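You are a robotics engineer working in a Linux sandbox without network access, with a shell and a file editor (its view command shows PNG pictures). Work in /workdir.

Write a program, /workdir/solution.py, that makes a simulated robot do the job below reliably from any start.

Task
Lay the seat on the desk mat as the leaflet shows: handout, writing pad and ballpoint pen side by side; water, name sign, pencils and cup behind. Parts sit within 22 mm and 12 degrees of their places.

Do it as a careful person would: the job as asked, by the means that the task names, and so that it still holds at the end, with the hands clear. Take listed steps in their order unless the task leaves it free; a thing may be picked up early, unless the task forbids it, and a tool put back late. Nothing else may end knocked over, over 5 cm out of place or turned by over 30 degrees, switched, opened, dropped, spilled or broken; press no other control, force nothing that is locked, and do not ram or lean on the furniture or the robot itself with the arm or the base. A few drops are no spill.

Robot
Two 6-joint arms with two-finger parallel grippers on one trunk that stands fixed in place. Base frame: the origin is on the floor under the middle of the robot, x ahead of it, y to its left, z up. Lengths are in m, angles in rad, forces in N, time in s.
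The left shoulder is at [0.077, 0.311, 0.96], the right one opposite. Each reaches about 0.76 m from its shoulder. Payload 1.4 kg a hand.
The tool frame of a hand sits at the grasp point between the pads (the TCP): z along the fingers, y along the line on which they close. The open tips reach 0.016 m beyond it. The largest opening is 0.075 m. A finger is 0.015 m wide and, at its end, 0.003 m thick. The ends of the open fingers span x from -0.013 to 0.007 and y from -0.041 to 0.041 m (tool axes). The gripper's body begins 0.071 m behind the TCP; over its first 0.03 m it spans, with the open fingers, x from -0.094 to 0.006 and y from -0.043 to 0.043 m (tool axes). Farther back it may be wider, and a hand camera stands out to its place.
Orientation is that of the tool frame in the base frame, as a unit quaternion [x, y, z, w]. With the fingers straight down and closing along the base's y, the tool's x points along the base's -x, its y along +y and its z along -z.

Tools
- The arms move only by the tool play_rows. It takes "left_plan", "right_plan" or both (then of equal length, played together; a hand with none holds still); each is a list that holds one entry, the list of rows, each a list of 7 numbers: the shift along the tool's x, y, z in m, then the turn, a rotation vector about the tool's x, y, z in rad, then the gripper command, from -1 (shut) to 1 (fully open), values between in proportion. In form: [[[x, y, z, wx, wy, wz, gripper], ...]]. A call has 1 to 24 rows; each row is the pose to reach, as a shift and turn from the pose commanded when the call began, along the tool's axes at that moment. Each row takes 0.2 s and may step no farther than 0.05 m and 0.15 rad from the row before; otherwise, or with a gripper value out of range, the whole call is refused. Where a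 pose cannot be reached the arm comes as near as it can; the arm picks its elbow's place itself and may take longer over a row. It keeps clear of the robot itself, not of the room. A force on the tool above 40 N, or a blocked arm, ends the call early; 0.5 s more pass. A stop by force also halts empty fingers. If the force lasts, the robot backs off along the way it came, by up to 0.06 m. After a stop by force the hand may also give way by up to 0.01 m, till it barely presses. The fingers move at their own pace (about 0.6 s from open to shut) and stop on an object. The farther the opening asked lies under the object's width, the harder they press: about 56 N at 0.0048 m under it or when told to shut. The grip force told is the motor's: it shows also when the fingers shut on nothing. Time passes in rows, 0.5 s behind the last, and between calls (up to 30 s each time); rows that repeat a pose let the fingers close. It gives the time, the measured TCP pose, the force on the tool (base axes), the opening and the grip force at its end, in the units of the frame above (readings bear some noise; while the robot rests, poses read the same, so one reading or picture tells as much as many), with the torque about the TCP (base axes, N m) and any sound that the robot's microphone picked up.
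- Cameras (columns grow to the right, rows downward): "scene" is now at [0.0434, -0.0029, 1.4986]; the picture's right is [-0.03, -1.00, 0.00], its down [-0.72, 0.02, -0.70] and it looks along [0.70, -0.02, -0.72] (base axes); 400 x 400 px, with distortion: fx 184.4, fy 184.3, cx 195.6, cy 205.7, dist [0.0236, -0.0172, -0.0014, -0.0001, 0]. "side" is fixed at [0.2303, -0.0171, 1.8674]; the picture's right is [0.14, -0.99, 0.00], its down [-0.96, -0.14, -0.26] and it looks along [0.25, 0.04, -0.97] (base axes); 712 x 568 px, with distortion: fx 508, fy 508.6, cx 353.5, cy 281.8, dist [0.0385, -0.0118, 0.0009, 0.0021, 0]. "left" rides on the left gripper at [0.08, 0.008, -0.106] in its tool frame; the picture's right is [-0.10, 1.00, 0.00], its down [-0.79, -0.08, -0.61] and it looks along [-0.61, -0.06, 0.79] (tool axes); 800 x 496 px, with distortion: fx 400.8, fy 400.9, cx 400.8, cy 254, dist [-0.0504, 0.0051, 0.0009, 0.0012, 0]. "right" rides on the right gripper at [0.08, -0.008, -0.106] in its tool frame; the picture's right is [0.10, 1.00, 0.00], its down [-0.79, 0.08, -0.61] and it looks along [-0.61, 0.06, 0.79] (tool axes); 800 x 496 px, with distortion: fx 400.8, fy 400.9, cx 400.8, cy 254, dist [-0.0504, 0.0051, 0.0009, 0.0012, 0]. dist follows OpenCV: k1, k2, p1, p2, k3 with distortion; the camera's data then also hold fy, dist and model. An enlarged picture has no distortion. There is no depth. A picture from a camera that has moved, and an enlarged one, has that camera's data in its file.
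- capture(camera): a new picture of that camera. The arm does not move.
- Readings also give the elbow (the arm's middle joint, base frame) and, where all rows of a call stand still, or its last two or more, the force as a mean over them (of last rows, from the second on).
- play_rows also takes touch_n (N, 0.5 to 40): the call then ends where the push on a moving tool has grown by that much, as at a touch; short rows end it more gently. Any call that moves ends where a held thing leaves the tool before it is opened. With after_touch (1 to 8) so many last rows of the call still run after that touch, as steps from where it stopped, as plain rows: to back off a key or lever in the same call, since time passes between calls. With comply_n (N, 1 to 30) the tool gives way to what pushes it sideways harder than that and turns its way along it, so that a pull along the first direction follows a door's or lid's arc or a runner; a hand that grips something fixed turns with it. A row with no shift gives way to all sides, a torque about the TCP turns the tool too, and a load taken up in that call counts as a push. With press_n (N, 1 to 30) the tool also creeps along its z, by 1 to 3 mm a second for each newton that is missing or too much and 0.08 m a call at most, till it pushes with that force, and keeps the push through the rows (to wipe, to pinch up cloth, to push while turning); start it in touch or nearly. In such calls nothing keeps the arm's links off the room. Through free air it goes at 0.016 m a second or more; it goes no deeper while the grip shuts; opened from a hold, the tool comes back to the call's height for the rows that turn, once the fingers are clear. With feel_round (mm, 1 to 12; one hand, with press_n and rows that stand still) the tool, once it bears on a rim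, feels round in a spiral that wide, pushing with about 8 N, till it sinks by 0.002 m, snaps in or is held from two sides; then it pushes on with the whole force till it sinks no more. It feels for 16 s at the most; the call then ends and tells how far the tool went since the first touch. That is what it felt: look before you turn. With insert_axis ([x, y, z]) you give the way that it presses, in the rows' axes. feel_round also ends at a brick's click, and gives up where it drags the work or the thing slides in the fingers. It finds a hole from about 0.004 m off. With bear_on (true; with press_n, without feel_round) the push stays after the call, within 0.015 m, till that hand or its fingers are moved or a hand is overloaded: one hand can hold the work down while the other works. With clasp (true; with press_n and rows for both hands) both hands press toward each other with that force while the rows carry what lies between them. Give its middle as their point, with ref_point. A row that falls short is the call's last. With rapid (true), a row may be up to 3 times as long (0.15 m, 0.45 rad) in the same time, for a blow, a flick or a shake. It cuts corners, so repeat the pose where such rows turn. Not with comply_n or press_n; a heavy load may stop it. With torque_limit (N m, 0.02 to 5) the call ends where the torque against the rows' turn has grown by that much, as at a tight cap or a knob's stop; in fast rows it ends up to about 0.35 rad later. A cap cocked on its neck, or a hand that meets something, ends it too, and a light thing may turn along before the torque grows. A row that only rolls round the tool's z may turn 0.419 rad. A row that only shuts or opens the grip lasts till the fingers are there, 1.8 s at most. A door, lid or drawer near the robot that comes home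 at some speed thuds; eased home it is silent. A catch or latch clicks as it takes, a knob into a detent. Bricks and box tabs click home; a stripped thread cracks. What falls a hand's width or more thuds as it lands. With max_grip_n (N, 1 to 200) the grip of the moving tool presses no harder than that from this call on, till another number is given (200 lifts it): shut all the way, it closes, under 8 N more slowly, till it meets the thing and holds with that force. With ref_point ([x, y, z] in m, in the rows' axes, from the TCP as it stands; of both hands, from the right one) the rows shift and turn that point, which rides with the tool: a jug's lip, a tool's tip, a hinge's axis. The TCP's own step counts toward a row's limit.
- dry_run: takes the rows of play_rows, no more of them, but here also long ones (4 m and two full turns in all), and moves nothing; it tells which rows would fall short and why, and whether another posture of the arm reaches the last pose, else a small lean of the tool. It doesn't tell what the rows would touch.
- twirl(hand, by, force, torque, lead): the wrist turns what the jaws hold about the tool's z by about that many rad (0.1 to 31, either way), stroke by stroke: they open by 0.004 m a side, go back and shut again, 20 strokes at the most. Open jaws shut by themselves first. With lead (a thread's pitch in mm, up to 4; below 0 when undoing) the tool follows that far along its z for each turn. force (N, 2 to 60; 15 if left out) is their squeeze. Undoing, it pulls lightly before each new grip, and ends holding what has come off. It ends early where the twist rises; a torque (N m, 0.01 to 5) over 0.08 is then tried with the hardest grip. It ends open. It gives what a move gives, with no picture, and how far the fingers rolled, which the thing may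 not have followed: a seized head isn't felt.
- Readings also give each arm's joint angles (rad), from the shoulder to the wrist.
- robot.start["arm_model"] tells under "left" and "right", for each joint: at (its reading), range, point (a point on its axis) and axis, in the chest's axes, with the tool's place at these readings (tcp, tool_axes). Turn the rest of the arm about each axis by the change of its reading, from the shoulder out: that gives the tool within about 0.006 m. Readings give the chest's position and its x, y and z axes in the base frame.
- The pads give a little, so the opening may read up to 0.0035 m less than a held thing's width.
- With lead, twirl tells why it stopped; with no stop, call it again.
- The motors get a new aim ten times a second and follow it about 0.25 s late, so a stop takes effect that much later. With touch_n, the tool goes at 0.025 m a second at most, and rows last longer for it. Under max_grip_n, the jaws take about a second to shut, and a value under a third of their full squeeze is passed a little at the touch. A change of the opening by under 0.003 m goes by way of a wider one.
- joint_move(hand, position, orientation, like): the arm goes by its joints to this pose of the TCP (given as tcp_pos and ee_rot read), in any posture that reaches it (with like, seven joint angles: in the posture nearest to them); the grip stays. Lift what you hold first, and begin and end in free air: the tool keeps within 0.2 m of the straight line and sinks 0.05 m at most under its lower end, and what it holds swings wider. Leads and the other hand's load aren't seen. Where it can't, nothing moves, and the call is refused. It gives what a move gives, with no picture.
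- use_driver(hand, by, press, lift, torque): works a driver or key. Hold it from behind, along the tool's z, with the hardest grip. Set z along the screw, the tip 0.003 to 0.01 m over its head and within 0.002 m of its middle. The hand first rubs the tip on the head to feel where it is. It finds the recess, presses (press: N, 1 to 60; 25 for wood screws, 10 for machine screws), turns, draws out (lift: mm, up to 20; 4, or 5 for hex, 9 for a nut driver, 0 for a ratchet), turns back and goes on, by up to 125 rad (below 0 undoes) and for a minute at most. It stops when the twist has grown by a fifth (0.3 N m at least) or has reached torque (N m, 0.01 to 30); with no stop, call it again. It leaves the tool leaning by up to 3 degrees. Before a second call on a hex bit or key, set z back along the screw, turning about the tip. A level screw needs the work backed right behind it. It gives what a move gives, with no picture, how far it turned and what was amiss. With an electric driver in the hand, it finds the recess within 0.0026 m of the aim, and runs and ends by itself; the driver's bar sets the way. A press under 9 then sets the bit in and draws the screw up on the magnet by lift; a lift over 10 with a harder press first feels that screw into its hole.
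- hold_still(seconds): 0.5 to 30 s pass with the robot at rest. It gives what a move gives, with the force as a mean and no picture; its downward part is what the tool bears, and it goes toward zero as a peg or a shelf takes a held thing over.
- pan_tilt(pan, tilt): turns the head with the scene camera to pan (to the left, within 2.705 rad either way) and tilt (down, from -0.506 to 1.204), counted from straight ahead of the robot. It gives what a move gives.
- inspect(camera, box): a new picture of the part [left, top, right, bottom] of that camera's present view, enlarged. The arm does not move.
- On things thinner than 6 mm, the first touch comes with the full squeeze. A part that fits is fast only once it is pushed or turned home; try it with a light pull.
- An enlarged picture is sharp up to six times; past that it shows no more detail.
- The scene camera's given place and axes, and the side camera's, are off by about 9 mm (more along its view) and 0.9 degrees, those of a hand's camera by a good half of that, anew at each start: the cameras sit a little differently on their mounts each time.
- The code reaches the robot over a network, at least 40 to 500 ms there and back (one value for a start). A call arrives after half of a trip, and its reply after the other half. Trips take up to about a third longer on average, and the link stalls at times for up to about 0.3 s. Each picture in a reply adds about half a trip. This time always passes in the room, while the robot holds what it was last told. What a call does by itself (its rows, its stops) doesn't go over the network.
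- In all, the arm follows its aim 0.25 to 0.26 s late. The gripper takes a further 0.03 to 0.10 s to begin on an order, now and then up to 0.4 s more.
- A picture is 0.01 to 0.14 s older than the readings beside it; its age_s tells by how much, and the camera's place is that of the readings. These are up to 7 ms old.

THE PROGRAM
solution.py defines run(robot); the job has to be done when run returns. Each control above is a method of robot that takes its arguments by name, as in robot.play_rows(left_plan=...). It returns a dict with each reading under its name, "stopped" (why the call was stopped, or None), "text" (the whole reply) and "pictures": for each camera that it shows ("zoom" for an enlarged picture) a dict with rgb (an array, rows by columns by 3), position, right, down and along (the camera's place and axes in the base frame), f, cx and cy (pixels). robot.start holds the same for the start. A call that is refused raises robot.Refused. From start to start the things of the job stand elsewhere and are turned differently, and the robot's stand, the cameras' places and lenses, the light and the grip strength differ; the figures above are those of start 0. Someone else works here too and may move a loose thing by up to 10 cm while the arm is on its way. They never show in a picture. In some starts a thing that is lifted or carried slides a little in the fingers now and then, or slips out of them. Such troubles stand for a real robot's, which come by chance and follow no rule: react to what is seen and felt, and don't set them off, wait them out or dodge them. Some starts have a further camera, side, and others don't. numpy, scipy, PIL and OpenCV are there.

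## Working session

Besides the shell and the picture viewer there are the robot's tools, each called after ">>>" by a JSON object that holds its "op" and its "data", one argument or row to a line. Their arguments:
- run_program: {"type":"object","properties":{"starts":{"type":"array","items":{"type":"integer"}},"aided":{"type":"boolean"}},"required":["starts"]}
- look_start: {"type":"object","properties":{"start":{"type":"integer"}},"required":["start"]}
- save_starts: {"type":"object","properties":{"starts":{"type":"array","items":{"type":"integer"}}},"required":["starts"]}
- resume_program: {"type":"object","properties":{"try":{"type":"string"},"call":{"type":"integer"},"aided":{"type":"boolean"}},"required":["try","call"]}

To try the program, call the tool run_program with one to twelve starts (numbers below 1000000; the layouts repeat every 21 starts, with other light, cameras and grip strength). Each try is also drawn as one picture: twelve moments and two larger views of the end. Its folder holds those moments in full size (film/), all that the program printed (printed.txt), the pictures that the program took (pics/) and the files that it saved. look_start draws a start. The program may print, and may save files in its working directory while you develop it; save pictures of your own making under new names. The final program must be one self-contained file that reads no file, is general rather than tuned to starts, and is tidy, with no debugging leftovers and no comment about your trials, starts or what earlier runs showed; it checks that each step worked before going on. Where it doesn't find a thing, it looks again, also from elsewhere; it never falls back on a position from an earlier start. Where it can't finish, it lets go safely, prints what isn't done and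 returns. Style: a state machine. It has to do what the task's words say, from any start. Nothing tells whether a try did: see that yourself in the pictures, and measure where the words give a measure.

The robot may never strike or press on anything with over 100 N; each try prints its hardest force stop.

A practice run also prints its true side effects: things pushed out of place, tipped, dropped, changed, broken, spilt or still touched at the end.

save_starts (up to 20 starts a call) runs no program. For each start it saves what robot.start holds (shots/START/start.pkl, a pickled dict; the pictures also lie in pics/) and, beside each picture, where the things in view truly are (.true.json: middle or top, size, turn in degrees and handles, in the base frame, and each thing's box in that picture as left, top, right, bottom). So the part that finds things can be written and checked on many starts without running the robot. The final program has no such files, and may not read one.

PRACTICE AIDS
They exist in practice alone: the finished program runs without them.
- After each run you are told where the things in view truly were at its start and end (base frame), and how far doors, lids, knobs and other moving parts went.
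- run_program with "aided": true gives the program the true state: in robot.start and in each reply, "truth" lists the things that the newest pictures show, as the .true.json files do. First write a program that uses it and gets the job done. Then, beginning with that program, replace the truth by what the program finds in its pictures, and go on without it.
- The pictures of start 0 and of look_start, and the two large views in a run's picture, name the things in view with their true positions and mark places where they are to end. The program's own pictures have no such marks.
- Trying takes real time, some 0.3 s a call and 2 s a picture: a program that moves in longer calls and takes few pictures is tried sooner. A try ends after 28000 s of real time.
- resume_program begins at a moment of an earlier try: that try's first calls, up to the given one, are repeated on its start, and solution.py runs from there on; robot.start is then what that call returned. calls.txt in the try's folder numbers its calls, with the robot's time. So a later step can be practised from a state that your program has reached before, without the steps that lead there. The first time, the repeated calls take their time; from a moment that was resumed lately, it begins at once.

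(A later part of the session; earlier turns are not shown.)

```bash
cd /workdir && sed -n 300,580p src/70_planner.py
```

```text
        if np.isinf(self.ease(thing, loose)):
            return self.turning_push(thing, loose)
        if thing.shape is PLATE and thing.berth in thing.stock:
            return self.next_step([thing.seats[0].host, thing, *loose])
        return None

    def best_push(self, thing, loose, opening, choices):
        """The cheapest of the pushes (start, end, cost) that an arm can make, or None."""
        if not choices:
            return None
        starts, ends, costs = map(np.array, zip(*choices))
        stations = [raised(starts, 0.04), starts, (starts + ends) / 2, ends]
        table, blocked = [], []
        for arm in self.arms:
            before, after = self.obstacles(arm, *loose), self.obstacles(arm, thing, *self.world.riders(thing), *loose)
            cost = [self.pose_costs(arm, tools, opening, solids) for tools, solids in zip(stations, (before, before, after, after))]
            gaps = np.min([gaps_to(loose, arm, tools, opening) for tools in stations], 0)
            table.append(costs + np.max(cost, 0) + blocking_cost(gaps))
            blocked.append(gaps < IN_THE_WAY)
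        side, k = np.unravel_index(np.argmin(table), np.shape(table))
        if np.isinf(table[side][k]):
            return None
        return Push(thing, self.arms[side], opening, starts[k], ends[k], list(itertools.compress(loose, blocked[side][k])))

    def squaring_push(self, foot, loose):
        """Both open fingertips push the foot, with the plate in it, forward and square."""
        slack = 0.045 * abs(np.tan(yaw_of(foot.pose) - yaw_of(foot.place)))
        face = foot.pose[:3, 3] * [1, 1, 0] - [FOOT.corners[:, 1].max(), 0, 0]
        way = max(foot.place[0, 3] - foot.pose[0, 3], 1.5 * slack)
        if foot.pose[0, 3] + way > foot.place[0, 3] + 8 * MM:
            return None
        choices = []
        for low, tilt, short in itertools.product((3, 5.5, 8), range(38, 57, 2), (0, 3, 6)):
            tool = pose(face) @ grip(-7, MAT_TOP + low, 0, tilt)
            choices.append((pose((-slack - 7 * MM, 0, 0)) @ tool, pose((way - short * MM, 0, 0)) @ tool, low / 4 + short / 3))
        return self.best_push(foot, loose, WIDEST, choices)

    def turning_push(self, thing, loose):
        """Shut fingers sweep round the near end of a long thing that lies too far and too crosswise for any grip."""
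        if thing.shape not in (FOOT, BLOCK, PEN, PENCIL) or thing.berth:
            return None
        size = np.ptp(thing.shape.corners, axis=0)
        corners = carry(thing.pose, thing.shape.corners)
        choices = []
        for half_turn, skew in itertools.product(HALF_TURNS, np.r_[-60:-15:5, 20:65:5] * DEG):
            side, frame = np.sign(skew), turn("z", yaw_of(thing.pose, size.argmax()) + half_turn + skew)
            corner = corners[np.argmax(side * corners @ frame[:3, 1])] * [1, 1, 0]
            chord = carry(frame @ turn("z", -skew / 2), (0, -side * (0.012 + 0.6 * size.max() * abs(skew)), 0))
            floor = self.world.heights(corner + np.outer([-0.3, 0, 0.5, 1], chord)).max()
            for lean, tilt in itertools.product((0, 8, 16), range(20, 61, 4)):
                start = (pose(corner + floor * UP) @ frame @ at(0, 10 * side, 0)
                         @ leaning(np.eye(4), size.min() * UP, side * lean * DEG) @ grip(2, 1.5 + size.min() / MM / 6, 0, tilt))
                choices.append((start, pose(chord) @ start, 4 * abs(abs(skew) - 35 * DEG) + lean / 16))
        return self.best_push(thing, loose, 0.0, choices)

    def sliding_push(self, sheet, loose):
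        """Shut fingers on its edge slide a sheet that lies flat, and so cannot be taken, toward its place."""
        count, step, half = 1500, 5 * MM, sheet.shape.corners.max(0) * [1, 1, 0]
        sides = turn("z", self.random.integers(4, size=count) * np.pi / 2)
        inward, along = sides[:, :3, 0], sides[:, :3, 1]
        contacts = half * (along * self.random.uniform(-0.8, 0.8, (count, 1)) - inward)
        ways = (sheet.pose @ sides @ turn("z", self.random.uniform(-0.6, 0.6, count)))[:, :3, 0]
        T, holds, poses, misses = np.tile(sheet.pose, (count, 1, 1)), True, [], []
        for _ in range(24):
            levers, normals = (np.einsum("nij,nj->ni", T[:, :3, :3], vectors) for vectors in (contacts, inward))
            spins = np.cross(levers, ways) / (0.29 * half @ half + norm(levers)[:, None] ** 2)
            drifts = ways - np.cross(spins, levers)
            holds &= np.sum(unit(drifts) * normals, 1) > np.cos(0.4)
            T = pose(step * drifts) @ T @ turn("z", step * spins[:, 2])
            poses.append(T)
            misses.append(np.where(holds, norm(carry(T, sheet.shape.corners) - carry(sheet.place, sheet.shape.corners)).mean(1), np.inf))
        others = [solid for solid in self.world.solids(sheet) + KEEP_OUT if clearance(carry(sheet.pose, sheet.shape.edge), 0, [solid]) > 0]
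        choices = []
        for k in np.argsort(np.min(misses, 0))[np.r_[:30, 30:400:10]]:
            steps, contact = np.argmin(np.array(misses)[:, k]), carry(sheet.pose, contacts[k]) * [1, 1, 0]
            path = contact + np.outer(np.linspace(-12 * MM, (steps + 0.5) * step, 8), ways[k])
            floors = self.world.heights(path, sheet)
            low = max(floors.max(), self.world.heights(sheet.middle[None], sheet)[0]) / MM + 3 * (floors.max() > floors[0])
            if clearance(carry(poses[steps][k], sheet.shape.edge), 0, others) > 0:
                for heading, tilt in itertools.product(range(-90, 91, 30), (0, 20, 40)):
                    tool = grip(0, low, heading, tilt)
                    choices.append((pose(path[0]) @ tool, pose(path[-1]) @ tool,
                                    misses[steps][k] / 0.008 + np.ptp(floors) / 0.002 + tilt / 40))
        return self.best_push(sheet, loose, 0.0, choices)

    # ---- how an arm gets there

    def route(self, arm, goal, in_hand, solids, laden):
        """Joint angles to pass through, the last being the goal. A laden hand keeps low, level and over the table."""
        def gaps(q):
            return clearance(*arm.balls(q, in_hand), solids)

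        def free(q):
            from_ends = norm((q[:, None] - ends) * JOINT_LEVERS)
            return gaps(q) >= np.minimum(margin, (end_gaps - 2 * MM + 0.08 * from_ends).min(1))

        ends = np.array([arm.q, goal])
        end_gaps, end_tools = gaps(ends), arm.tool_at(ends)
        above = arm.solve_roughly(raised(end_tools, np.c_[[0.03, 0.07, 0.12, 0.18]])).reshape(-1, 6)
        for margin, count in ((0.022, 60), (0.016, 80), (0.012, 120), (0.008, 160)):
            shares = np.clip(self.random.uniform(-0.3, 1.3, (count, 1)), 0, 1)
            noise = self.random.normal([0, -0.4, 0.1, 0, 0, 0], 0.3, (count, 6)) * self.random.uniform(0.2, 1.6, (count, 1))
            places = between(*end_tools, shares[:, 0])[:, :3, 3] + noise[:, [0, 3, 1]] * [0.25, 0.15, -0.1]
            turns = between(*end_tools, shares[:, 0] ** self.random.random(count))[:, :3, :3]
            ladders = arm.solve_roughly(raised(pose(places, turns), np.c_[0:0.3:0.06]))
            lowest = ladders[np.argmax(gaps(ladders) > 0.028, 0), np.arange(count)]
            nodes = np.vstack([above, REST, arm.q + shares * (goal - arm.q) + noise, lowest])
            nodes = np.clip(nodes, JOINT_LOW + 0.05, JOINT_HIGH - 0.05)
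            nodes = np.vstack([ends, nodes[free(nodes) & (arm.tool_at(nodes)[:, 0, 3] > (TABLE.low[0] + 0.06 if laden else -1))]])
            tools = arm.tool_at(nodes)
            care = 0.5 + laden * (3 * tools[:, 2, 3] + 3 * norm(tools[:, 2, :3] - tools[1, 2, :3]) ** 2)
            lengths = norm((nodes[:, None] - nodes) * JOINT_LEVERS) + 0.03
            costs, checked = lengths * (care[:, None] + care), np.zeros(lengths.shape, bool)
            for _ in range(400):
                before, way = dijkstra(costs, indices=0, return_predecessors=True)[1], [1]
                if before[1] < 0:
                    break
                while way[0]:
                    way.insert(0, before[way[0]])
                for a, b in zip(way, way[1:]):
                    if not checked[a, b] and not free(np.linspace(nodes[a], nodes[b], int(lengths[a, b] / 0.008))).all():
                        costs[a, b] = costs[b, a] = np.inf
                        costs[[a, b]] += 0.03
                        break
                    checked[a, b] = True
                else:
                    return nodes[way[1:]]
        raise Setback(f"no clear way for the {arm.name} arm")

    def viewpoints(self, arm, target, distances, lowest, off_centre):
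        """Joint angles in free air from which the hand's camera looks at the target, and the camera's places."""
        count = 4000
        tools = (pose(target) @ turn("z", self.random.uniform(-2.2, 2.2, count))
                 @ turn("y", np.pi - self.random.uniform(0.1, 1.15, count))
                 @ pose(-np.outer(self.random.uniform(*distances, count), UP)) @ turn("z", self.random.uniform(-0.8, 0.8, count))
                 @ turn("y", np.arccos(arm.mount[2, 2]) - off_centre) @ pose(-arm.mount[:3, 3]))
        q = arm.solve_roughly(tools)
        q = q[(joint_room(q) > 0.12) & (q[:, 1] > -0.6)]
        centres, radii = arm.balls(q, hand_balls(WIDEST))
        q = q[(clearance(centres, radii, self.obstacles(arm), 0.05) > 0.04) & ((centres[..., 2] - radii).min(1) > lowest)]
        return q, carry(arm.tool_at(q), arm.mount[:3, 3])

    def watching_posts(self, arm, thing, berth):
        """Two postures, at right angles if that can be, from which the arm sees the thing go into the berth."""
        mouth = carry(berth.pose, berth.depth * UP)
        q, eyes = self.viewpoints(arm, mouth, (0.2, 0.45), 0.03, 19 * DEG)
        points = mouth + grid([-0.008, 0.008], [-0.008, 0, 0.008], [0.002, 0.04])
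        solids = [solid.at(np.eye(4), 3 * MM) for solid in self.obstacles(arm, thing, berth.host)]
        hidden = np.mean([np.any([solid.hides(eyes, point) for solid in solids], 0) for point in points], 0)
        sight = eyes - mouth
        bearing = np.arctan2(sight[:, 1], -sight[:, 0])
        cost = 5 * hidden + norm(sight) + 2 * np.abs(unit(sight)[:, 2] - 0.6)
        if not len(q):
            return []
        pairs = cost + cost[:, None] - 3 * np.sqrt(np.abs(np.sin(bearing - bearing[:, None])))
        return list(q[np.unique(np.unravel_index(pairs.argmin(), pairs.shape))])


class WaySearch:
    """The cheapest chain of up to three moves from the first stop to a place.

    Each stop is at first judged by reach alone; it is checked for collisions once a best chain passes through it.
    """

    def __init__(self, planner, thing, stops, hands, loose, in_hand=False, aside=False):
        self.planner, self.thing, self.stops, self.hands, self.in_hand, self.aside = planner, thing, stops, hands, in_hand, aside
        self.loose = [other for other in loose if other is not thing]
        self.spins = turn("z", np.array(thing.spins))[:, None]
        self.columns = [(arm, grips, k) for arm, grips in hands for k in range(len(grips.costs))]
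        self.is_place = np.array([stop.kind is Kind.PLACE for stop in stops])
        gives = np.array([[stop.giver is arm for arm, _, _ in self.columns] for stop in stops])
        in_air = np.array([[stop.kind is Kind.AIR] for stop in stops])
        self.cannot_take, self.cannot_bring = np.where([gives, in_air & ~gives], np.inf, 0)
        self.checked = {}
        poses = np.array([stop.pose for stop in stops])
        self.table = np.hstack([self.reach(arm, grips, poses) for arm, grips in hands])
        if in_hand:
            self.table[0], self.checked[0] = 0, (np.zeros(1, int), np.zeros((1, len(self.loose)), bool))

    def level_jaws(self, poses, holds):
        """Round things are taken with the jaws about level."""
        slant = np.abs(np.tensordot(poses[..., 2, :3], holds[..., :3, 1], (-1, -1)))
        return slant < (0.22 if self.thing.is_round else 2)

    def reach(self, arm, grips, poses):
        holds = self.spins @ grips.tools
        cost = np.full((len(poses), *holds.shape[:2]), np.inf)
        stop, spin, k = np.nonzero(self.level_jaws(poses, holds))
        cost[stop, spin, k] = reach_cost(arm.solve_roughly(poses[stop] @ holds[spin, k]))
        return cost.min(1)

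    def stations(self, stop, grips, tools):
        """The poses and openings through which the hand goes at a stop."""
        lifted = raised(tools, stop.lift), grips.width[1]
        if stop.kind is Kind.PLACE and self.thing.is_sheet:
            return [lifted] + [(T, WIDEST) for T in (tools, *shedding(stop.pose, tools))]
        opening = min(grips.width[1] + 7 * MM, WIDEST) if stop.kind is Kind.PLACE else grips.opening
        return [lifted] + [(hovering(tools, distance), opening) for distance in (0, 0.02, 0.05)]

    def judge(self, stop, arm, grips):
        """The cost of each spin and grip at the stop, and the loose things that would have to go first."""
        planner, holds = self.planner, self.spins @ grips.tools
        tools = stop.pose @ holds
        live = self.level_jaws(stop.pose, holds) & np.isfinite(reach_cost(arm.solve_roughly(tools)))
        live &= clearance(carry(holds, PALM_BALLS[:, :3]), PALM_BALLS[:, 3], self.thing.shape.solids) > 0
        costs, blocked = np.full(live.shape, np.inf), np.zeros((*live.shape, len(self.loose)), bool)
        if not live.any():
            return costs, blocked
        fixed = planner.obstacles(arm, self.thing, *self.loose)
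        cost, gaps = 0, np.full((live.sum(), len(self.loose)), 0.03)
        for station, opening in self.stations(stop, grips, tools[live]):
            cost = np.maximum(cost, planner.pose_costs(arm, station, opening, fixed))
            gaps = np.minimum(gaps, gaps_to(self.loose, arm, station, opening))
            if stop.kind is Kind.AIR:
                centres, radii = arm.balls(arm.solve_roughly(station), hand_balls(opening))
                own_side = (arm.side * carry(inv(stop.pose), centres)[..., 0] - radii).min(1)
                cost = np.where(own_side > 2 * MM, cost, np.inf)
        if stop.kind is Kind.PLACE:
            flat = tipped_up(stop.pose, -LAY_ANGLE) if self.thing.is_sheet else stop.pose
            outline = carry(flat, np.vstack([self.thing.shape.edge, self.thing.shape.spot]))
            for other in planner.world.parts:
                if other in self.loose:
                    gap = gaps[:, self.loose.index(other)]
                    np.minimum(gap, clearance(outline, 4 * MM, other.solids()), out=gap)
                elif other is not self.thing and not stop.berth:
                    cost = cost + closeness_cost(clearance(outline, MM, other.solids()), 0.008)
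        if stop.berth and stop.kind is not Kind.HERE:
            eyes = carry(raised(tools[live], stop.berth.depth), arm.mount[:3, 3])
            for solid in planner.world.solids(self.thing, stop.berth.host):
                cost = cost + 2 * solid.at(np.eye(4), 6 * MM).hides(eyes, carry(stop.pose, (stop.berth.depth + 0.01) * UP))
        blocked[live], costs[live] = gaps < IN_THE_WAY, cost + blocking_cost(gaps)
        return costs, blocked

    def check(self, index):
        costs, blocked = (np.concatenate(parts, 1) for parts in zip(*(self.judge(self.stops[index], *hand) for hand in self.hands)))
        spins, columns = costs.argmin(0), np.arange(costs.shape[1])
        self.table[index], self.checked[index] = costs[spins, columns], (spins, blocked[spins, columns])

    def layers(self):
        """For one, two and three moves: the cost of getting to each stop, the last grip, and where it was taken."""
        grip_costs = np.concatenate([grips.costs for _, grips in self.hands]) + MOVE_COST
        stop_costs = np.array([stop.cost for stop in self.stops])
        so_far, layers = np.where(np.arange(len(self.stops)) == 0, 0, np.inf), []
        for moves in range(1 if self.in_hand else 2 if self.thing.shape is PLATE else 3):
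            taking = so_far[:, None] + self.table + self.cannot_take
            leaving = taking.min(0) + grip_costs + self.table + self.cannot_bring
            arrival = np.where(self.is_place & self.aside & (moves == 0), np.inf, leaving.min(1) + stop_costs)
            arrival[0] = np.inf
            layers.append((arrival, leaving.argmin(1), taking.argmin(0)))
            so_far = np.where(self.is_place, np.inf, arrival)
        return layers

    def best(self):
        """The cost of the best chain and its first move."""
        ends = {Kind.PLACE: 0, Kind.ASIDE: 100 if self.aside or self.in_hand else np.inf, Kind.AIR: 120 if self.in_hand else np.inf}
        unfinished = np.array([ends.get(stop.kind, np.inf) for stop in self.stops])
        while True:
            layers = self.layers()
            totals = np.array([layer[0] + unfinished for layer in layers])
            if not np.isfinite(totals.min()):
                return np.inf, None
            last, index = np.unravel_index(totals.argmin(), totals.shape)
            way = [index]
            for _, columns, starts in layers[last::-1]:
                column = columns[way[0]]
                way.insert(0, starts[column])
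            unchecked = [index for index in way if index not in self.checked]
            if not unchecked:
                return totals.min(), self.first_move(way[1], column)
            for index in unchecked:
                self.check(index)

    def first_move(self, index, column):
        arm, grips, k = self.columns[column]
        (taken, in_way), (left, on_spot) = ((self.spins[self.checked[i][0][column], 0], self.checked[i][1][column])
                                            for i in (0, index))
        end = replace(self.stops[index], pose=self.stops[index].pose @ left @ inv(taken))
        return Move(self.thing, arm, grips, taken @ grips.tools[k], self.stops[0], end,
                    list(itertools.compress(self.loose, in_way | on_spot)))
```

```bash
cd /workdir && cat src/20_shapes.py src/60_things.py
```

```text
# ---------------------------------------------------------------- what the things look like

# Ranges of brightness, red over green and blue over green: logarithms, relative to the table.
COLOURS = {
    "any": [(-9, 9), (-9, 9), (-9, 9)],
    "mat": [(-2.4, -0.35), (-0.35, 0.03), (0.0, 0.4)],
    "walnut": [(-2.1, -0.45), (0.09, 0.28), (-0.16, 0.02)],
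    "oak": [(-1.9, -0.05), (0.13, 0.29), (-0.36, -0.13)],
    "red": [(-1.6, -0.1), (0.42, 1.3), (-0.32, 0.08)],
    "wine": [(-1.6, -0.1), (0.2, 1.0), (-0.15, 0.12)],
    "blue": [(-1.7, -0.1), (-0.9, -0.23), (0.22, 0.52)],
    "water": [(-0.5, 0.3), (-0.15, -0.06), (0.06, 0.14)],
    "white": [(-0.6, 0.9), (-0.04, 0.06), (-0.02, 0.1)],
    "black": [(-2.6, -0.7), (-0.04, 0.08), (-0.07, 0.08)],
}
COLOUR_NAMES = list(COLOURS)
COLOUR_RANGES = np.array(list(COLOURS.values()), np.float32)


class Shape:
    """A thing's look (coloured convex skins, round holes) and its bulk (solids).

    Edge points carry the normals of their two faces, so that any view can tell
    which of them are outline and which are visible creases. The key colour is the one to search for.
    """

    def __init__(self, skins, solids=None, holes=(), spacing=4 * MM, creases=True, contrast=0.15, key=None):
        self.skins, self.solids, self.contrast = skins, solids or skins, contrast
        self.key = COLOUR_NAMES.index(key or skins[0].colour)
        self.corners = corners = np.vstack([skin.corners for skin in skins])
        self.middle = (corners.min(0) + corners.max(0)) / 2
        self.radius = norm(corners - self.middle).max()
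        edges, spots = [], []
        for skin in skins:
            hull = ConvexHull(skin.corners)
            colour = COLOUR_NAMES.index(skin.colour or "any")
            edges += [(*edge, colour) for edge in self._edge_points(hull, spacing, creases)]
            spots += [(spot, normal, colour) for spot, normal in self._face_points(hull, 1.5 * spacing)
                      if all(other.distance(spot + 0.1 * MM * normal) > 0 for other in skins)]
        for x, radius, z in holes:
            for point in ring(radius, z, 16):
                edges.append((point + [x * MM, 0, 0], unit(np.cross(UP, point)), UP, UP, True, 0))
        self.edge, self.tangent, self.face_a, self.face_b, self.sharp, self.edge_colour = map(np.array, zip(*edges))
        self.spot, self.spot_normal, self.spot_colour = map(np.array, zip(*spots))
        points = np.vstack([corners, self.edge, self.spot])
        self.cloud = points[np.unique(points // (20 * MM), axis=0, return_index=True)[1]]

    @staticmethod
    def _edge_points(hull, spacing, creases):
        rng = np.random.default_rng(0)
        for face, neighbours in enumerate(hull.neighbors):
            for corner, other in enumerate(neighbours):
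                a, b = hull.equations[[face, other], :3]
                if other > face and a @ b < 0.9999:
                    start, end = hull.points[np.delete(hull.simplices[face], corner)]
                    is_rod_end = a @ b < 0.6 and norm(start) + norm(end) < 8 * MM
                    count = 2 if is_rod_end else int(norm(end - start) / spacing + rng.random())
                    for t in (np.arange(count) + 0.5) / max(count, 1):
                        yield start + t * (end - start), unit(end - start), a, b, creases and a @ b < 0.6

    @staticmethod
    def _face_points(hull, spacing):
        corners = hull.points[hull.simplices]
        areas = np.cumsum(norm(np.cross(corners[:, 1] - corners[:, 0], corners[:, 2] - corners[:, 0])) / 2)
        faces = np.searchsorted(areas, np.arange(0, areas[-1], spacing ** 2))
        for face, weights in zip(faces, np.random.default_rng(0).dirichlet([1, 1, 1], len(faces))):
            yield weights @ corners[face], hull.equations[face, :3]


MAT = Shape([box((-165, 165), (-210, 210), (0, 3), "mat")], spacing=6 * MM, creases=False, contrast=0.6)
BOARD = Shape([box((-165, 165), (-60, 60), (0, 5), "oak")], spacing=6 * MM, creases=False)
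BOARD.solids = BOARD.skins + [box((x - 5, x + 5), (27, 55), (5, 17)) for x in (35, 125)]
SORTER_SLOTS = {"handout": 80, "pad": 35, "plate": -10}
SORTER_HOLES = [(-92, -70), (-56, -70)]
SORTER = Shape([box((-110, 110), (-100, 100), (0, 8), "oak"), box((-106, -42), (-82, -58), (8, 43), "oak")],
               spacing=5 * MM)
SORTER.solids = SORTER.skins + [box((-75, 75), (y - 11, y + 11), (8, 43)) for y in SORTER_SLOTS.values()]
HANDOUT = Shape([box((-105, 105), (-74, 74), (0, 4), "white")], spacing=6 * MM, creases=False)
PAD = Shape([box((-105, 105), (-74, 74), (0, 5.8), "white"), box((88, 105), (-74, 74), (5.8, 6), "wine")],
            [box((-105, 105), (-74, 74), (0, 6))], spacing=6 * MM, creases=False, key="wine")
PEN = Shape([turned([(3, 0), (3, 7)], "any", 16), turned([(5.3, 7), (5.3, 90)], "white", 16),
             turned([(5.8, 90), (5.8, 123)], "black", 16), turned([(4.6, 123), (0.8, 141)], "any", 16)],
            [turned([(5.5, 0), (5.5, 125), (1, 141)], sides=8)], spacing=3 * MM, creases=False, key="black")
FOOT = Shape([box((-60, 60), y, (0, 22), "walnut") for y in ((-18, -2.5), (2.5, 18))],
             [box((-60, 60), (-18, 18), (0, 22))])
PLATE = Shape([box((-80, 80), (-1.5, 1.5), (0, 80), "red")], creases=False)
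BOTTLE = Shape([turned([(22, 0), (25, 4), (25, 46)], "water"), turned([(25.4, 46), (25.4, 59)], "blue"),
                turned([(25.4, 59), (25.4, 70)], "white"), turned([(25.4, 70), (25.4, 82)], "blue"),
                turned([(25, 82), (25, 92), (20, 107), (12.5, 117)], "water"),
                turned([(15.2, 120), (15.2, 133.5)], "white")],
               [turned([(25.4, 0), (25.4, 94), (14, 117)], sides=16), turned([(15.2, 117), (15.2, 134)], sides=12)],
               key="blue")
BLOCK = Shape([box((-28, 28), (-15, 15), (0, 34), "walnut")], holes=[(-14, 5.3, 34), (14, 5.3, 34)], spacing=3 * MM)
PENCIL = Shape([turned([(3.4, 0), (3.4, 131)], "red", 16), turned([(3.4, 131), (0.4, 147)], "any", 16)],
               [turned([(3.6, 0), (3.6, 130), (0.4, 146)], sides=8)], spacing=3 * MM, creases=False)
HOLDER = Shape([turned([(28, 0), (33.2, 35.5), (32.2, 37.5)], "blue"),
                Solid([(x * MM, y * MM, z * MM) for y in (-3, 3) for x, z in
                       ((30, 8), (33, 33), (50, 33), (56, 29), (59, 21), (56, 13), (49, 8))], "blue")],
               creases=False)
HANDLE_LINE = np.array([(x, 0, z) for x, z in ((39, 31), (43, 31), (47, 31), (51, 30), (54, 27), (56, 22), (54, 16),
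                                               (50, 12), (44, 11))]) * MM
CUP = Shape([turned([(23.4, 0), (29.4, 42.5)], "white"), turned([(29.4, 42.5), (32.4, 64)], "red"),
             turned([(32.4, 64), (33.9, 74.5)], "white")], [turned([(24, 0), (34.4, 76)])], key="red")
# ---------------------------------------------------------------- the things of the job

UPRIGHT, LYING, FLAT = np.eye(4), turn("y", 90 * DEG), turn("x", 90 * DEG)
HALF_TURNS, ANY_TURN = np.array([0, np.pi]), np.arange(0, 360, 15) * DEG
MAT_TOP = 3
GLIMPSED, FOUND, SURE = 0.42, 0.56, 0.68        # qualities of a fit
BERTH_BONUS = 0.13                              # from one side, a standing pencil looks much like a lying one


def at(x, y, z=MAT_TOP, yaw=0):
    return pose(np.array([x, y, z]) * MM) @ turn("z", yaw * DEG)


def grip(x, low, heading, tilt):
    """The tool, tilted from straight down toward the heading, with its tips at x and their lowest corner at low."""
    tool = turn("z", heading * DEG) @ turn("y", np.pi - tilt * DEG)
    pads = carry(tool, 8 * MM * UP)
    return pose((x * MM - pads[0], -pads[1], low * MM - carry(tool, FINGERTIPS)[:, 2].min())) @ tool


@dataclass(eq=False)
class Grips:
    """Ways to hold a thing: tool poses in its frame, their costs, the opening to come with and the width to meet."""
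    tools: np.ndarray
    costs: np.ndarray
    opening: float
    width: tuple

    @property
    def is_thin(self):
        return self.width[1] < 10 * MM

    def distrust(self, hold):
        """Make the grips dearer that are tilted much like this one."""
        self.costs += 1.5 * (np.abs(np.arccos(self.tools[:, 2, 2] * 0.999) - np.arccos(hold[2, 2] * 0.999)) < 12 * DEG)


def grips(choices, opening, width):
    tools, costs = zip(*choices)
    return Grips(np.array(tools), np.array(costs), opening * MM, np.array(width) * MM)


@dataclass(eq=False)
class Berth:
    """A slot, hole or rest on a host, and the play (a twist) that a thing has in it."""
    host: "Thing"
    local: np.ndarray
    play: tuple
    depth: float

    @property
    def pose(self):
        return self.host.pose @ self.local


@dataclass(eq=False)
class Thing:
    name: str
    shape: Shape
    place: np.ndarray = None        # where it belongs on the mat ...
    seats: tuple = ()               # ... or the berths that it belongs in
    stock: tuple = ()
    grips: tuple = ()
    squeeze: float = 25.0
    least_gap: float = 0.0          # how far the jaws may shut on it
    attitudes: tuple = (UPRIGHT,)
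    spins: np.ndarray = (0.0,)      # turns about its own z that leave it the same
    yaws: np.ndarray = tuple(ANY_TURN)
    pose: np.ndarray = None
    berth: Berth = None
    attempts: int = 0
    set_down: bool = False

    @property
    def middle(self):
        return carry(self.pose, self.shape.middle)

    @property
    def is_sheet(self):
        return self.shape in (HANDOUT, PAD)

    @property
    def final_pose(self):
        return self.seats[0].host.place @ self.seats[0].local if self.seats else self.place

    @property
    def is_round(self):
        return len(self.spins) > 2

    def is_within(self, shift, angle):
        """Whether the thing is no farther than this from its place on the mat, and turned by no more."""
        if self.is_round or self.attitudes[0] is LYING:
            turned_by = np.arccos(np.clip(self.pose[:3, 2] @ self.place[:3, 2], -1, 1))
        else:
            turned_by = apart(self.pose, self.place @ turn("z", np.array(self.spins)))[1].min()
        return turned_by < angle and norm((self.middle - carry(self.place, self.shape.middle))[:2]) < shift

    def solids(self, T=None):
        T = self.pose if T is None else T
        return [] if T is None else [solid.at(T) for solid in self.shape.solids]

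    def standing(self, attitude):
        """The attitude, with the thing's middle over the origin and its underside at height zero."""
        middle = carry(attitude, self.shape.middle) * (attitude is not UPRIGHT)
        return pose((-middle[0], -middle[1], -carry(attitude, self.shape.corners)[:, 2].min())) @ attitude


def things_of_the_job():
    """The two supports, and the parts in the leaflet's order."""
    tilts, fine = range(-20, 61, 5), np.arange(0, 360, 5) * DEG
    board = Thing("serving board", BOARD, yaws=np.arange(-30, 31, 5) * DEG)
    sorter = Thing("paper sorter", SORTER, yaws=board.yaws)

    def sheet(name, shape, y):
        half = shape.middle[2] / MM
        slot = Berth(sorter, at(0, SORTER_SLOTS[name], 82) @ inv(FLAT) @ pose(-shape.middle),
                     (0.03, 0, 0.005, 0.08, 0, 0), 0.04)
        edge = [(at(x, -63, half) @ FLAT @ turn("y", np.pi - tilt * DEG), abs(x) / 60 + abs(tilt) / 60)
                for x in range(-80, 21, 20) for tilt in range(-20, 51, 10)]
        return Thing(name, shape, at(-40, y), stock=(slot,), grips=(grips(edge, 26, (1, 8)),), squeeze=35.0,
                     yaws=np.arange(-80, 81, 10) * DEG)

    def rod(stations, low, leans, cost):
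        return [(inv(LYING) @ grip(z, low, heading, tilt), cost(z, heading, tilt))
                for z in stations for heading, tilt in leans]

    both_ways = list(itertools.product((0, 180), range(-20, 56, 5)))
    pen = Thing("pen", PEN, at(-40, -175, MAT_TOP + 5.8) @ LYING @ pose(-PEN.middle), attitudes=(LYING,), yaws=fine,
                stock=(Berth(board, at(80, 41, 19.5) @ LYING @ pose(-PEN.middle), (0, 0.005, 0.012, 0.05, 0, 0), 0.01),),
                grips=(grips(rod((45, 55, 65, 75), -4.5, both_ways, lambda z, _, tilt: abs(z - 68) / 40 + abs(tilt) / 60),
                             26, (7, 13)),), squeeze=15.0)
    foot = Thing("sign foot", FOOT, at(120, 55, yaw=90), spins=HALF_TURNS, yaws=ANY_TURN[:12],
                 grips=(grips([(grip(x, 5, 0, tilt), abs(x) / 60 + abs(tilt) / 100)
                               for x in range(-45, 46, 15) for tilt in tilts], 54, (31, 38)),))
    plate = Thing("name plate", PLATE, spins=HALF_TURNS, attitudes=(FLAT,), squeeze=35.0,
                  seats=(Berth(foot, at(0, 0, 8), (0.03, 0.002, 0, 0.15, 0, 0), 0.014),),
                  stock=(Berth(sorter, at(0, SORTER_SLOTS["plate"], 8), (0.03, 0.004, 0, 0.12, 0, 0), 0.035),),
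                  grips=(grips([(grip(x, 54, 0, tilt), abs(x) / 80 + abs(tilt) / 100)
                                for x in range(-66, 67, 22) for tilt in range(-30, 71, 10)], 26, (0.8, 5)),))
    bottle = Thing("bottle", BOTTLE, at(120, 177), spins=ANY_TURN, attitudes=(UPRIGHT, LYING), squeeze=30.0,
                   grips=(grips([(grip(0, 118 + tilt / 30, 0, tilt), abs(tilt - 30) / 100) for tilt in range(0, 91, 10)], 56, (26, 33)),
                          grips([(at(0, 0, z) @ turn("y", np.pi - tilt * DEG), 0.3)
                                 for z in (62, 86) for tilt in range(50, 141, 5)], 72, (44, 53))))
    block = Thing("pencil block", BLOCK, at(120, -70, yaw=90), spins=HALF_TURNS, yaws=ANY_TURN[:12],
                  grips=tuple(grips([(grip(0, low, heading, tilt), abs(tilt) / 100 + (low - 10) / 15 + heading / 300)
                                     for low in (10, 18) for tilt in tilts], width + 19, (width - 5, width + 2))
                              for heading, width in ((0, 30), (90, 56))))
    lean = (0, 0, 0, 0.14, 0.14, 0)
    stand = tuple(Berth(sorter, at(x, y, 8), lean, 0.035) for x, y in SORTER_HOLES)
    holes = tuple(Berth(block, at(x, 0, 6), lean, 0.028) for x in (-14, 14))
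    shaft = grips([(at(0, 0, z) @ turn("y", np.pi - tilt * DEG) @ at(0, 0, -7), abs(z - 80) / 60 + abs(tilt - 55) / 60)
                   for z in (65, 80, 95, 110) for tilt in range(20, 81, 5)], 22, (3.5, 9))
    fallen = grips(rod((75, 95, 115), -2.5, both_ways, lambda z, _, tilt: 1 + abs(z - 80) / 60), 22, (3.5, 9))
    pencils = [Thing(name, PENCIL, seats=holes, stock=stand, grips=(shaft, fallen), spins=ANY_TURN, attitudes=(LYING,),
                     yaws=fine, squeeze=40.0) for name in ("first pencil", "second pencil")]
    flats = [*itertools.product((-150, -120, -30, 0, 30, 120, 150, 180), tilts), *itertools.product((-60, 60), tilts[8:])]
    holder = Thing("cup holder", HOLDER, at(117, -150, yaw=-90), squeeze=15.0,
                   grips=(grips([(grip(0, max(21, 15 + tilt / 5), heading, tilt), (abs(heading) in (60, 120)) + abs(tilt) / 100)
                                 for heading, tilt in flats], 75, (60, 69)),))
    cup = Thing("cup", CUP, seats=(Berth(holder, at(0, 0, 3), (0.005, 0.005, 0.005, 0, 0, 0), 0.034),),
                spins=ANY_TURN, squeeze=3.5, least_gap=57 * MM, attitudes=(UPRIGHT, turn("y", 82 * DEG)),
                grips=(grips([(grip(0, 61, 0, tilt), abs(tilt - 20) / 100) for tilt in range(0, 76, 5)], 75, (55, 71)),))
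    return [board, sorter], [sheet("handout", HANDOUT, 112), sheet("pad", PAD, -62), pen, foot, plate, bottle, block,
                             *pencils, holder, cup]


class World:
    """Where everything is, as last seen."""

    def __init__(self):
        self.supports, self.parts = things_of_the_job()
        self.things = self.supports + self.parts
        self.bare_spots = np.zeros((0, 3))

    def solids(self, *without):
        """The bulk of all other things; one that has not been seen may still be in its stock."""
        solids = []
        for thing in (thing for thing in self.things if thing not in without):
            presumed = [berth.pose for berth in thing.stock if berth.host.pose is not None and len(thing.stock) == 1]
            solids += [solid for T in (presumed if thing.pose is None else [thing.pose]) for solid in thing.solids(T)]
        return solids

    def riders(self, host):
        return [part for part in self.parts if part.berth and part.berth.host is host]

    def vacant(self, berths, thing):
        taken = [other.berth for other in self.parts if other is not thing]
        return [berth for berth in berths if berth.host.pose is not None and berth not in taken]

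    def floors(self, without=None):
        """The flat solids that things may stand on."""
        flat = [thing for thing in self.things if thing.shape.radius > 0.1 and thing.berth is None]
        return MAT.solids + [solid for thing in flat if thing is not without for solid in thing.solids()[:1]]

    def heights(self, points, without=None):
        height = np.zeros(points.shape[:-1])
        for floor in self.floors(without):
            inside = floor.distance(points * [1, 1, 0] + floor.corners.mean(0) * UP) < 0
            height[inside] = np.maximum(height[inside], floor.high[2])
        return height

    def rested(self, thing, T):
        """The pose in which the thing comes to rest from T: in the nearest attitude, and tilted if it is on an edge."""
        attitude = min(thing.attitudes, key=lambda R: abs(R[2, 2] - T[2, 2]))
        axis = int(abs(attitude[2, 0]) > 0.5) * 2
        level = turn("z", yaw_of(T, axis) - yaw_of(attitude, axis)) @ thing.standing(attitude)
        centre = (carry(T, thing.shape.middle) - carry(level, thing.shape.middle)) * [1, 1, 0]
        if thing in self.supports:
            return pose(centre) @ level
        if thing.is_sheet:
            return pose(centre + MAT_TOP * MM * UP) @ level
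        under = carry(level, thing.shape.edge)
        under = under[under[:, 2] < MM]
        slopes = grid(*[np.linspace(-0.2, 0.2, 41)] * 2)
        needed = (self.heights(under + centre) - slopes @ under[:, :2].T).max(1)
        best = np.argmin(needed + 0.003 * norm(slopes))
        return from_twist([*centre[:2], needed[best], slopes[best, 1], -slopes[best, 0], 0]) @ level

    def fit(self, thing, view, T, berth):
        """Fit the thing near T, either in a berth or resting freely."""
        shape, views, others = thing.shape, [view], self.solids(thing)
        others += [solid for part in self.parts if part.pose is None for slot in part.stock if slot.host is thing
                   for solid in part.solids(T @ slot.local)]
        if berth:
            play = np.array(berth.play)
            return fit_shape(shape, T, views, others, T, play, play + np.repeat([0.3 * MM, 0.003], 3))
        is_round = thing.is_round and abs(T[2, 2]) > 0.7
        reach = 0.008 + (0.2 if thing in self.supports else 0.08) * shape.radius
        search = np.array([reach, reach, 0, 0, 0, 0 if is_round else min(1.5 * reach / shape.radius, 0.5)])
        sigma = np.array([0.01, 0.01, 0.1 * MM, 0.3 * MM / shape.radius, 0.3 * MM / shape.radius, search[5] + 1e-4])
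        if thing.is_sheet:
            sigma[2:5] = MM, 0.01, 0.01
        for scale in (1, 0.3):
            T = self.rested(thing, turned_to_handle(T, view, others) if shape is HOLDER and scale < 1 else T)
            frame = pose(T[:3, 3] if T[2, 2] > 0.7 else carry(T, shape.middle))
            fit = fit_shape(shape, T, views, others, frame, scale * search, sigma)
            T = fit.pose
        if T[2, 2] > 0.7 and shape.radius < 0.1 and fit.edges < 0.92 and not (thing.set_down or shape is HOLDER):
            tipping = np.array([0.004, 0.004, 0, 0.15, min(0.15, 0.008 / shape.corners[:, 0].max()), 0])
            tipped = fit_shape(shape, T, views, others, T @ pose(1.6 * shape.middle * UP), tipping, sigma + tipping)
            if tipped.quality > fit.quality + 0.04:
                return tipped
        return fit

    def is_mirage(self, thing, T):
        """Whether what would be the thing at T is part of something else, or of the room beside the table."""
        spots = carry(T, thing.shape.spot)[::3, None]
        is_another = np.mean(clearance(spots, 0, self.solids(thing, *self.supports)) < 2 * MM) > 0.65
        middle = carry(T, thing.shape.middle)
        return is_another or middle[0] < WORK_AREA[0, 0] or middle[1] > WORK_AREA[1, 1]

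    def find(self, thing, view, area=WORK_AREA):
        """Look for the thing where it was, in its berths, and then all over the area. Tell how well it was seen."""
        def best_of(guesses):
            fits = [(self.fit(thing, view, T, berth), berth) for T, berth in guesses]
            fits = [(fit.quality + BERTH_BONUS * bool(berth), fit.pose, berth) for fit, berth in fits
                    if not self.is_mirage(thing, fit.pose)]
            return max(fits, key=lambda found: found[0], default=(0, None, None))

        def anywhere():
            alike = self.solids(thing, *[other for other in self.things if other.shape.key != thing.shape.key])
            alike += [skin.at(other.pose) for other in self.parts if other is not thing and other.pose is not None
                      for skin in other.shape.skins if skin.colour == "wine"]
            for attitude in thing.attitudes:
                yaws = np.array(thing.yaws[:1] if thing.is_round and attitude is UPRIGHT else thing.yaws)
                start = raised(thing.standing(attitude), 2 * MM)
                yield from ((T, None) for T in likely_poses(thing.shape, start, yaws, view, alike, area))

        berths = [(berth.pose, berth) for berth in self.vacant(thing.seats + thing.stock, thing)]
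        last = [] if thing.pose is None else [(thing.pose, thing.berth)]
        quality = 0
        for guesses in (last, berths, anywhere()) if thing.berth else (last + berths, anywhere()):
            found = best_of(guesses)
            if found[0] > quality + 0.05:
                quality, T, berth = found
            if quality > SURE:
                break
        if quality > FOUND:
            thing.pose, thing.berth = self.rested(thing, T) if thing.is_sheet and not berth else T, berth
        return quality

    def survey(self, view, held=()):
        """Bring all things but those held up to date from the view, and return those that it does not show."""
        spots = grid(np.arange(-0.14, 0.04, 0.03), np.arange(-0.6, -0.24, 0.03), [0])
        colours = view.sample(view.project(spots[:, None] + grid(*[np.linspace(-0.035, 0.035, 8)] * 2, [0])))
        self.bare_spots = spots[np.ptp(colours, axis=1).max(1) < 0.45]
        hosts_first = sorted(self.things, key=lambda thing: (thing in self.parts, bool(thing.seats), -thing.shape.radius))
        unsure = [thing for thing in hosts_first if thing not in held and self.find(thing, view) < 0.75]
        return [thing for thing in unsure if self.find(thing, view) <= FOUND]
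```

```bash
cd /workdir && cat dev/lib.py dev/dbg.py dev/p1.py dev/pall.sh dev/pstat.py; ls dev /tmp/fits; ls -t runs 2>/dev/null | head -3; ls
```

```text
import glob,json,pickle,sys,time,os
for _f in sorted(glob.glob('/workdir/src/*.py')): exec(compile(open(_f).read(),_f,'exec'))
np.set_printoptions(suppress=True,linewidth=200,precision=2)
def load(f):
    p=json.load(open(f[:-4]+'.json')); p={k:np.array(v) if isinstance(v,list) else v for k,v in p.items()}; p['rgb']=cv2.imread(f)[...,::-1].copy(); return p
def show(view,items,size=400,pad=25):
    O=[Outline(s,T,view,o) for s,T,o in items]; U=np.vstack([o.pixels for o in O]+[view.project(carry(T,s.middle))[None] for s,T,o in items])
    c=(U.min(0)+U.max(0))/2; k=size/((U.max(0)-U.min(0)).max()+2*pad)
    im=np.nan_to_num(np.exp(view.image)*162-12); im=(np.clip(im/255,0,1)**.7*255).astype('u1')[...,::-1]
    im=cv2.warpAffine(im,np.c_[k*np.eye(2),size/2-k*c],(size,size),flags=cv2.INTER_CUBIC)
    for o in O:
        for u,r in zip(o.pixels,o.rim): cv2.circle(im,tuple((((u-c)*k+size/2)*16).astype(int)),14,(0,255,0) if r else (0,255,255),-1,cv2.LINE_AA,4)
    return im
def sheet(ims,f='pics/a.png',n=4):
    ims=list(ims)+[ims[0]*0]*(-len(ims)%n); cv2.imwrite('/workdir/'+f,np.vstack([np.hstack(ims[i:i+n]) for i in range(0,len(ims),n)]))
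def truth(s):
    T={}
    for t in json.load(open(f'/workdir/shots/{s%21}/pics/000_scene.true.json'))['things']:
        n=t['name'].split()[-1]; n={'booklet':'handout','handout':'paper'}.get(n,n); T[n+'2' if n in T else n]=t
    b=T['sorter']['centre']; m=np.array([round((b[0]+.052)/.05)*.05+.005,round((b[1]+.315)/.05)*.05+.025,.75])
    return T,m
def _obj(c,d): o=c.__new__(c); o.__dict__.update(d); return o
class Rec: pass
def fits(run,pat='*'):
    for f in sorted(glob.glob(f'/tmp/fits/{run}/{pat}.pkl')):
        r=_obj(Rec,pickle.load(open(f,'rb'))); r.name=os.path.basename(f)[:-4]; r.run=f.split('/')[-2]
        r.views=[_obj(View,dict(v,image=v['image'].astype(np.float32),blockers=[_obj(Solid,b) for b in v['blockers']])) for v in r.views]
        if hasattr(r,'others'): r.others=[_obj(Solid,o) for o in r.others]; r.shape=globals().get(r.shape)
        yield r
def world_of(r):
    W=World(); W.bare_spots=r.bare
    for t in W.things: t.pose,b=r.things[t.name]; t.berth=None if b is None else (t.seats+t.stock)[b]
    arms=[_obj(Arm,a) for a in r.arms]
    return W,arms,Planner(W,arms,r.stand)
def label(im,t): cv2.putText(im,t,(3,14),0,.45,(255,0,255),1,cv2.LINE_AA); return im
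def whole(view,w=800):
    im=np.nan_to_num(np.exp(view.image)*162-12); im=(np.clip(im/255,0,1)**.7*255).astype('u1')[...,::-1]; return cv2.resize(im,(w,w*im.shape[0]//im.shape[1]))
"""dbg.py RUN 'python patch' : replay a run with its own solution.py after executing the patch in its namespace"""
import sys,io,contextlib
from rp import *
d='/workdir/runs/'+sys.argv[1]; G={'__name__':'__main__','out':lambda *a: sys.stderr.write(' '.join(map(str,a))+'\n'),'os':os}
exec(compile(open(d+'/solution.py').read(),'solution.py','exec'),G); exec(sys.argv[2],G)
with contextlib.redirect_stdout(io.StringIO()): G['run'](Replay(d))
from t8 import *
class R: pass
def setup(s):
    r=R(); r.start=pickle.load(open(f'shots/{s}/start.pkl','rb')); Tr,m=truth(s); arms=[Arm(r,h) for h in('left','right')]; W=World()
    for a in arms: a.foot=pose(-m)@a.foot_on_robot; a.q=REST.copy()
    for t in W.things:
        n=NM.get(t.name,t.name); T=nominal(n,Tr,m)[1]
        if t.stock: t.berth=t.stock[n=='pencil2']; t.pose=t.berth.pose
        else: t.pose=W.rested(t,T)
    W.bare_spots=grid(np.arange(-0.14, 0.04, 0.03), np.arange(-0.6, -0.48, 0.03), [0])
    return W,arms,Planner(W,arms,pose(-m)),m
def desc(T): return f'h{np.degrees(np.arctan2(-T[0,1],T[1,1])):.0f}t{np.degrees(np.arccos(-T[2,2])):.0f}'
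def play(W,arms,P,tag):
    todo=list(W.parts); out=f'== {tag} '; t0=time.time(); foot=W.parts[3]
    for it in range(40):
        if not todo: break
        mv=P.next_step(todo); t=mv.thing if mv else todo[0]; n=NM.get(t.name,t.name)
        if not mv:
            out+=f'**{n} FAIL** '; t.pose=t.final_pose; t.berth=t.seats[0] if t.seats else None; todo.remove(t); continue
        if isinstance(mv,Push):
            out+=f'PUSH {n}:{mv.arm.name[0].upper()} {desc(mv.start)} | '
            if mv.opening: W.parts[4].pose=W.parts[4].final_pose; t.pose=t.place; todo.remove(t)
            else: t.pose=W.rested(t,pose(t.pose[:3,3]+.3*(mv.end-mv.start)[:3,3])@turn('z',np.arctan2(-mv.start[0,1],mv.start[1,1])))
            continue
        a=mv.arm; A,B=mv.start.pose@mv.hold,mv.end.pose@mv.hold
        try:
            k=len(P.route(a,a.solve(hovering(A)),hand_balls(mv.grips.opening),P.obstacles(a),False)); a.q=a.solve(raised(A,mv.start.lift))
            t1=time.time(); k=P.route(a,a.solve(raised(B,mv.end.lift)),np.vstack([hand_balls(mv.grips.width[1]),np.c_[carry(inv(mv.hold),t.shape.cloud),np.zeros(len(t.shape.cloud))]]),P.obstacles(a,t),True)
            if os.environ.get('R'): print(n,'%.1fs'%(time.time()-t1),*['(%.0f,%.0f,%.0f t%.0f)'%(*(carry(T,t.shape.middle)[:2]*1e3),carry(T,t.shape.corners)[:,2].min()*1e3,np.degrees(np.arccos(min(1,T[2,2])))) for T in a.tool_at(np.vstack([a.q,k]))@inv(mv.hold)])
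            k=len(k)
        except Setback: k='NOROUTE'
        a.q=REST.copy(); t.pose,t.berth=mv.end.pose,mv.end.berth; lean=np.degrees(np.arccos(min(1,t.pose[2,2])))
        if t.is_sheet: t.pose=tipped_up(t.pose,-LAY_ANGLE)
        if t is foot: t.pose=W.rested(t,t.pose@at(0,-11*np.sin(lean*DEG),0))
        w=((t.pose[:2,3]-(t.place[:2,3] if mv.end.kind is Kind.PLACE and not t.seats else 0))*1e3).round().astype(int)
        out+=f'{n}:{a.name[0].upper()}'+(f' {desc(A)}>{desc(B)}' if os.environ.get('V') else '')+('' if mv.end.kind is Kind.PLACE else ' '+mv.end.kind.name)+(f' {w[0]},{w[1]}' if w.any() and not t.berth else '')+(f' y{np.degrees(yaw_of(t.pose))%180-90:.0f}' if n=='foot' and mv.end.kind is Kind.PLACE else '')+(f' lean{lean:.0f}' if n in('foot','plate') and lean>1 else '')+(f' {k}' if k=='NOROUTE' else '')+' | '
        if mv.end.kind is Kind.PLACE:
            todo.remove(t)
            if n=='plate' and not foot.is_within(*SQUARELY): todo.insert(0,foot)
    return out+f'{round(time.time()-t0)} s'
if __name__=='__main__':
  for s in map(int,sys.argv[1:]):
    W,arms,P,m=setup(s); print(play(W,arms,P,f'{s} {m[:2]}'),flush=True)
cd /workdir; export OMP_NUM_THREADS=1; python dev/p1.py 0 1 2 3 4 5 6 7 8 9 > /tmp/pa.txt 2>&1 & python dev/p1.py 10 11 12 13 14 15 16 17 18 19 > /tmp/pb.txt 2>&1; wait; cat /tmp/pa.txt /tmp/pb.txt
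import sys,re
for f in sys.argv[1:]:
    L=[l for l in open(f) if l.startswith('==')]
    print(f,len(L),'moves',sum(l.count('|') for l in L),'far',sum(int(y)<-400 for l in L for y in re.findall(r'ASIDE -?\d+,(-?\d+)',l)),'fail',sum(l.count('FAIL')+l.count('NOROUTE') for l in L),'secs',sum(int(l.split()[-2]) for l in L))
/tmp/fits:
008_start15
008_start4
012_start10
012_start9
015_start63
015_start64
015_start65
015_start66
015_start68
015_start69
015_start71
015_start73
016_start100
016_start102
016_start96
016_start98
017_start105
017_start106
017_start108
017_start110
017_start113
017_start114
017_start115
017_start120
018_start124
018_start132

dev:
build.sh
c1.py
c2.py
cal.pkl
cat.py
cfg.py
ch.py
dbg.py
debug.py
e1.py
e2.py
ed.py
g1.py
g2.py
g3.py
g4.py
g5.py
g6.py
h1.py
h3.py
k0.py
lg.sh
lib.py
m1.py
p1.py
p2.py
p3.py
pall.sh
pr.pkl
pstat.py
q1.py
q2.py
q3.py
q4.py
r1.py
r2.py
r3.py
raw.py
rp.py
rpa.sh
s1.py
s2.py
s3.py
sb.sh
sg1010.pkl
sg112.pkl
sg4.pkl
slip.py
t1.py
t2.py
t3.py
t4.py
t5.py
t6.py
t7.py
t8.py
tl.py
v1.py
v2.py
v3.py
v4.py
w1.py
x1.py
x2.py
018_start132
018_start128
018_start127
dev
pics
runs
shots
solution.py
src
start0
survey.py
```

```bash
cd /workdir && ls /tmp/fits/018_start132 | head -60 | tr '\n' ' '; python dev/tl.py 018 | grep -E "132|129|128" | cut -c1-900; cat dev/rpa.sh; cat dev/tl.py | head -30
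```

```text
0024_001_survey.pkl 0029_002_sight_fingertips_None.pkl 0060_003_sight_fingertips_None.pkl 0097_004_survey.pkl 0100_005_sight_FOOT.pkl 0108_006_fit_held_FOOT.pkl 0125_007_survey.pkl 0128_008_sight_BLOCK.pkl 0136_009_fit_held_BLOCK.pkl 0153_010_survey.pkl 0156_011_sight_HOLDER.pkl 0165_012_fit_held_HOLDER.pkl 0182_013_survey.pkl 0185_014_sight_HANDOUT.pkl 0192_015_fit_held_HANDOUT.pkl 0211_016_survey.pkl 0214_017_sight_BOTTLE.pkl 0222_018_fit_held_BOTTLE.pkl 0239_019_survey.pkl 0242_020_sight_PAD.pkl 0249_021_fit_held_PAD.pkl 0268_022_survey.pkl 0271_023_sight_CUP.pkl 0280_024_fit_held_CUP.pkl 0297_025_survey.pkl 0300_026_sight_PEN.pkl 0308_027_fit_held_PEN.pkl 0326_028_survey.pkl 0329_029_sight_FOOT.pkl 0338_030_fit_held_FOOT.pkl 0355_031_survey.pkl 0358_032_sight_FOOT.pkl 0375_033_survey.pkl 0378_034_sight_PLATE.pkl 0385_035_fit_held_PLATE.pkl 0388_036_sight_PLATE.pkl 0401_037_sight_FOOT.pkl 0401_038_sight_FOOT.pkl 0401_039_fit_held_PLATE.pkl 0405_040_sight_FOOT.pkl 0405_041_sight_FOOT.pkl 0405_042_fit_held_PLATE.pkl 0423_043_survey.pkl 0426_044_sight_FOOT.pkl 0443_045_survey.pkl 0446_046_sight_FOOT.pkl 0462_047_survey.pkl 0465_048_sight_FOOT.pkl 0481_049_survey.pkl 0493_050_survey.pkl 0496_051_sight_BOTTLE.pkl 0514_052_survey.pkl 0517_053_sight_BOTTLE.pkl 0541_054_survey.pkl 0544_055_sight_BOTTLE.pkl 0562_056_survey.pkl 0565_057_sight_BOTTLE.pkl 0589_058_survey.pkl 0592_059_sight_BOTTLE.pkl 0610_060_survey.pkl 018_start128 foot~ holder~ handout pad pen~ pen foot PUSH:foot foot plate PUSH:foot bottle block [407 R row 14 : held thing quit tool] block [432 R row 8 : held thing quit tool] block p1 p2 holder cup
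018_start129 foot~ handout pad pen~ pen foot PUSH:foot holder~ plate~ plate PUSH:foot bottle holder~ block p1 p2 holder [518 holder is no longer where it was] holder cup
018_start132 foot~ block~ holder~ handout bottle~ pad cup~ pen foot PUSH:foot plate~ plate PUSH:foot PUSH:foot PUSH:foot bottle [496 bottle is no longer where it was] bottle [517 fingers missed bottle] bottle [544 bottle is no longer where it was] bottle [565 fingers missed bottle] bottle [592 bottle is no longer where it was] bottle [613 fingers missed bottle] bottle [640 bottle is no longer where it was] bottle [661 fingers missed bottle] block p1 p2 holder~ holder cup
cd /workdir; export OMP_NUM_THREADS=1; for a in "$@"; do ls runs | grep "^$a"; done | xargs -P2 -n1 python dev/rp.py
"""compact timeline of a run: tl.py RUNPREFIX"""
import sys,glob,re
ab={'pencil block':'block','sign foot':'foot','name plate':'plate','first pencil':'p1','second pencil':'p2','cup holder':'holder','the ':'','arm was stopped: stopped in ':'','left ':'L ','right ':'R '}
for d in sorted(sum((glob.glob(f'/workdir/runs/{a}*') for a in sys.argv[1:]),[])):
    out=[]
    for l in open(d+'/log.txt'):
        l=l.replace('has left','has gone from').replace('thing left','thing quit')
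        for a,b in ab.items(): l=l.replace(a,b)
        w=l.split()
        if not w: continue
        if w[0][0]=='#': c=w[0][1:]
        if l[0]=='#' and w[2]=='pick': x=w[3]+('' if 'PLACE' in l else '~')
        elif l[0]=='#' and w[2] in('push','search','let_down'): x=w[2].upper()+':'+''.join(w[3:4])
        elif re.match(r'[A-Z_]+: ',l): x='['+c+' '+re.sub(r'\(. hand\)|; commanded.*|\(readings.*|[\[\].]|INJECTED','',' '.join(w[1:])).replace('  ',' ').strip()+']'
        elif 'Error' in l: x=l.strip()
        else: continue
        out.append(x)
    print(d.split('/')[-1],' '.join(out))
```

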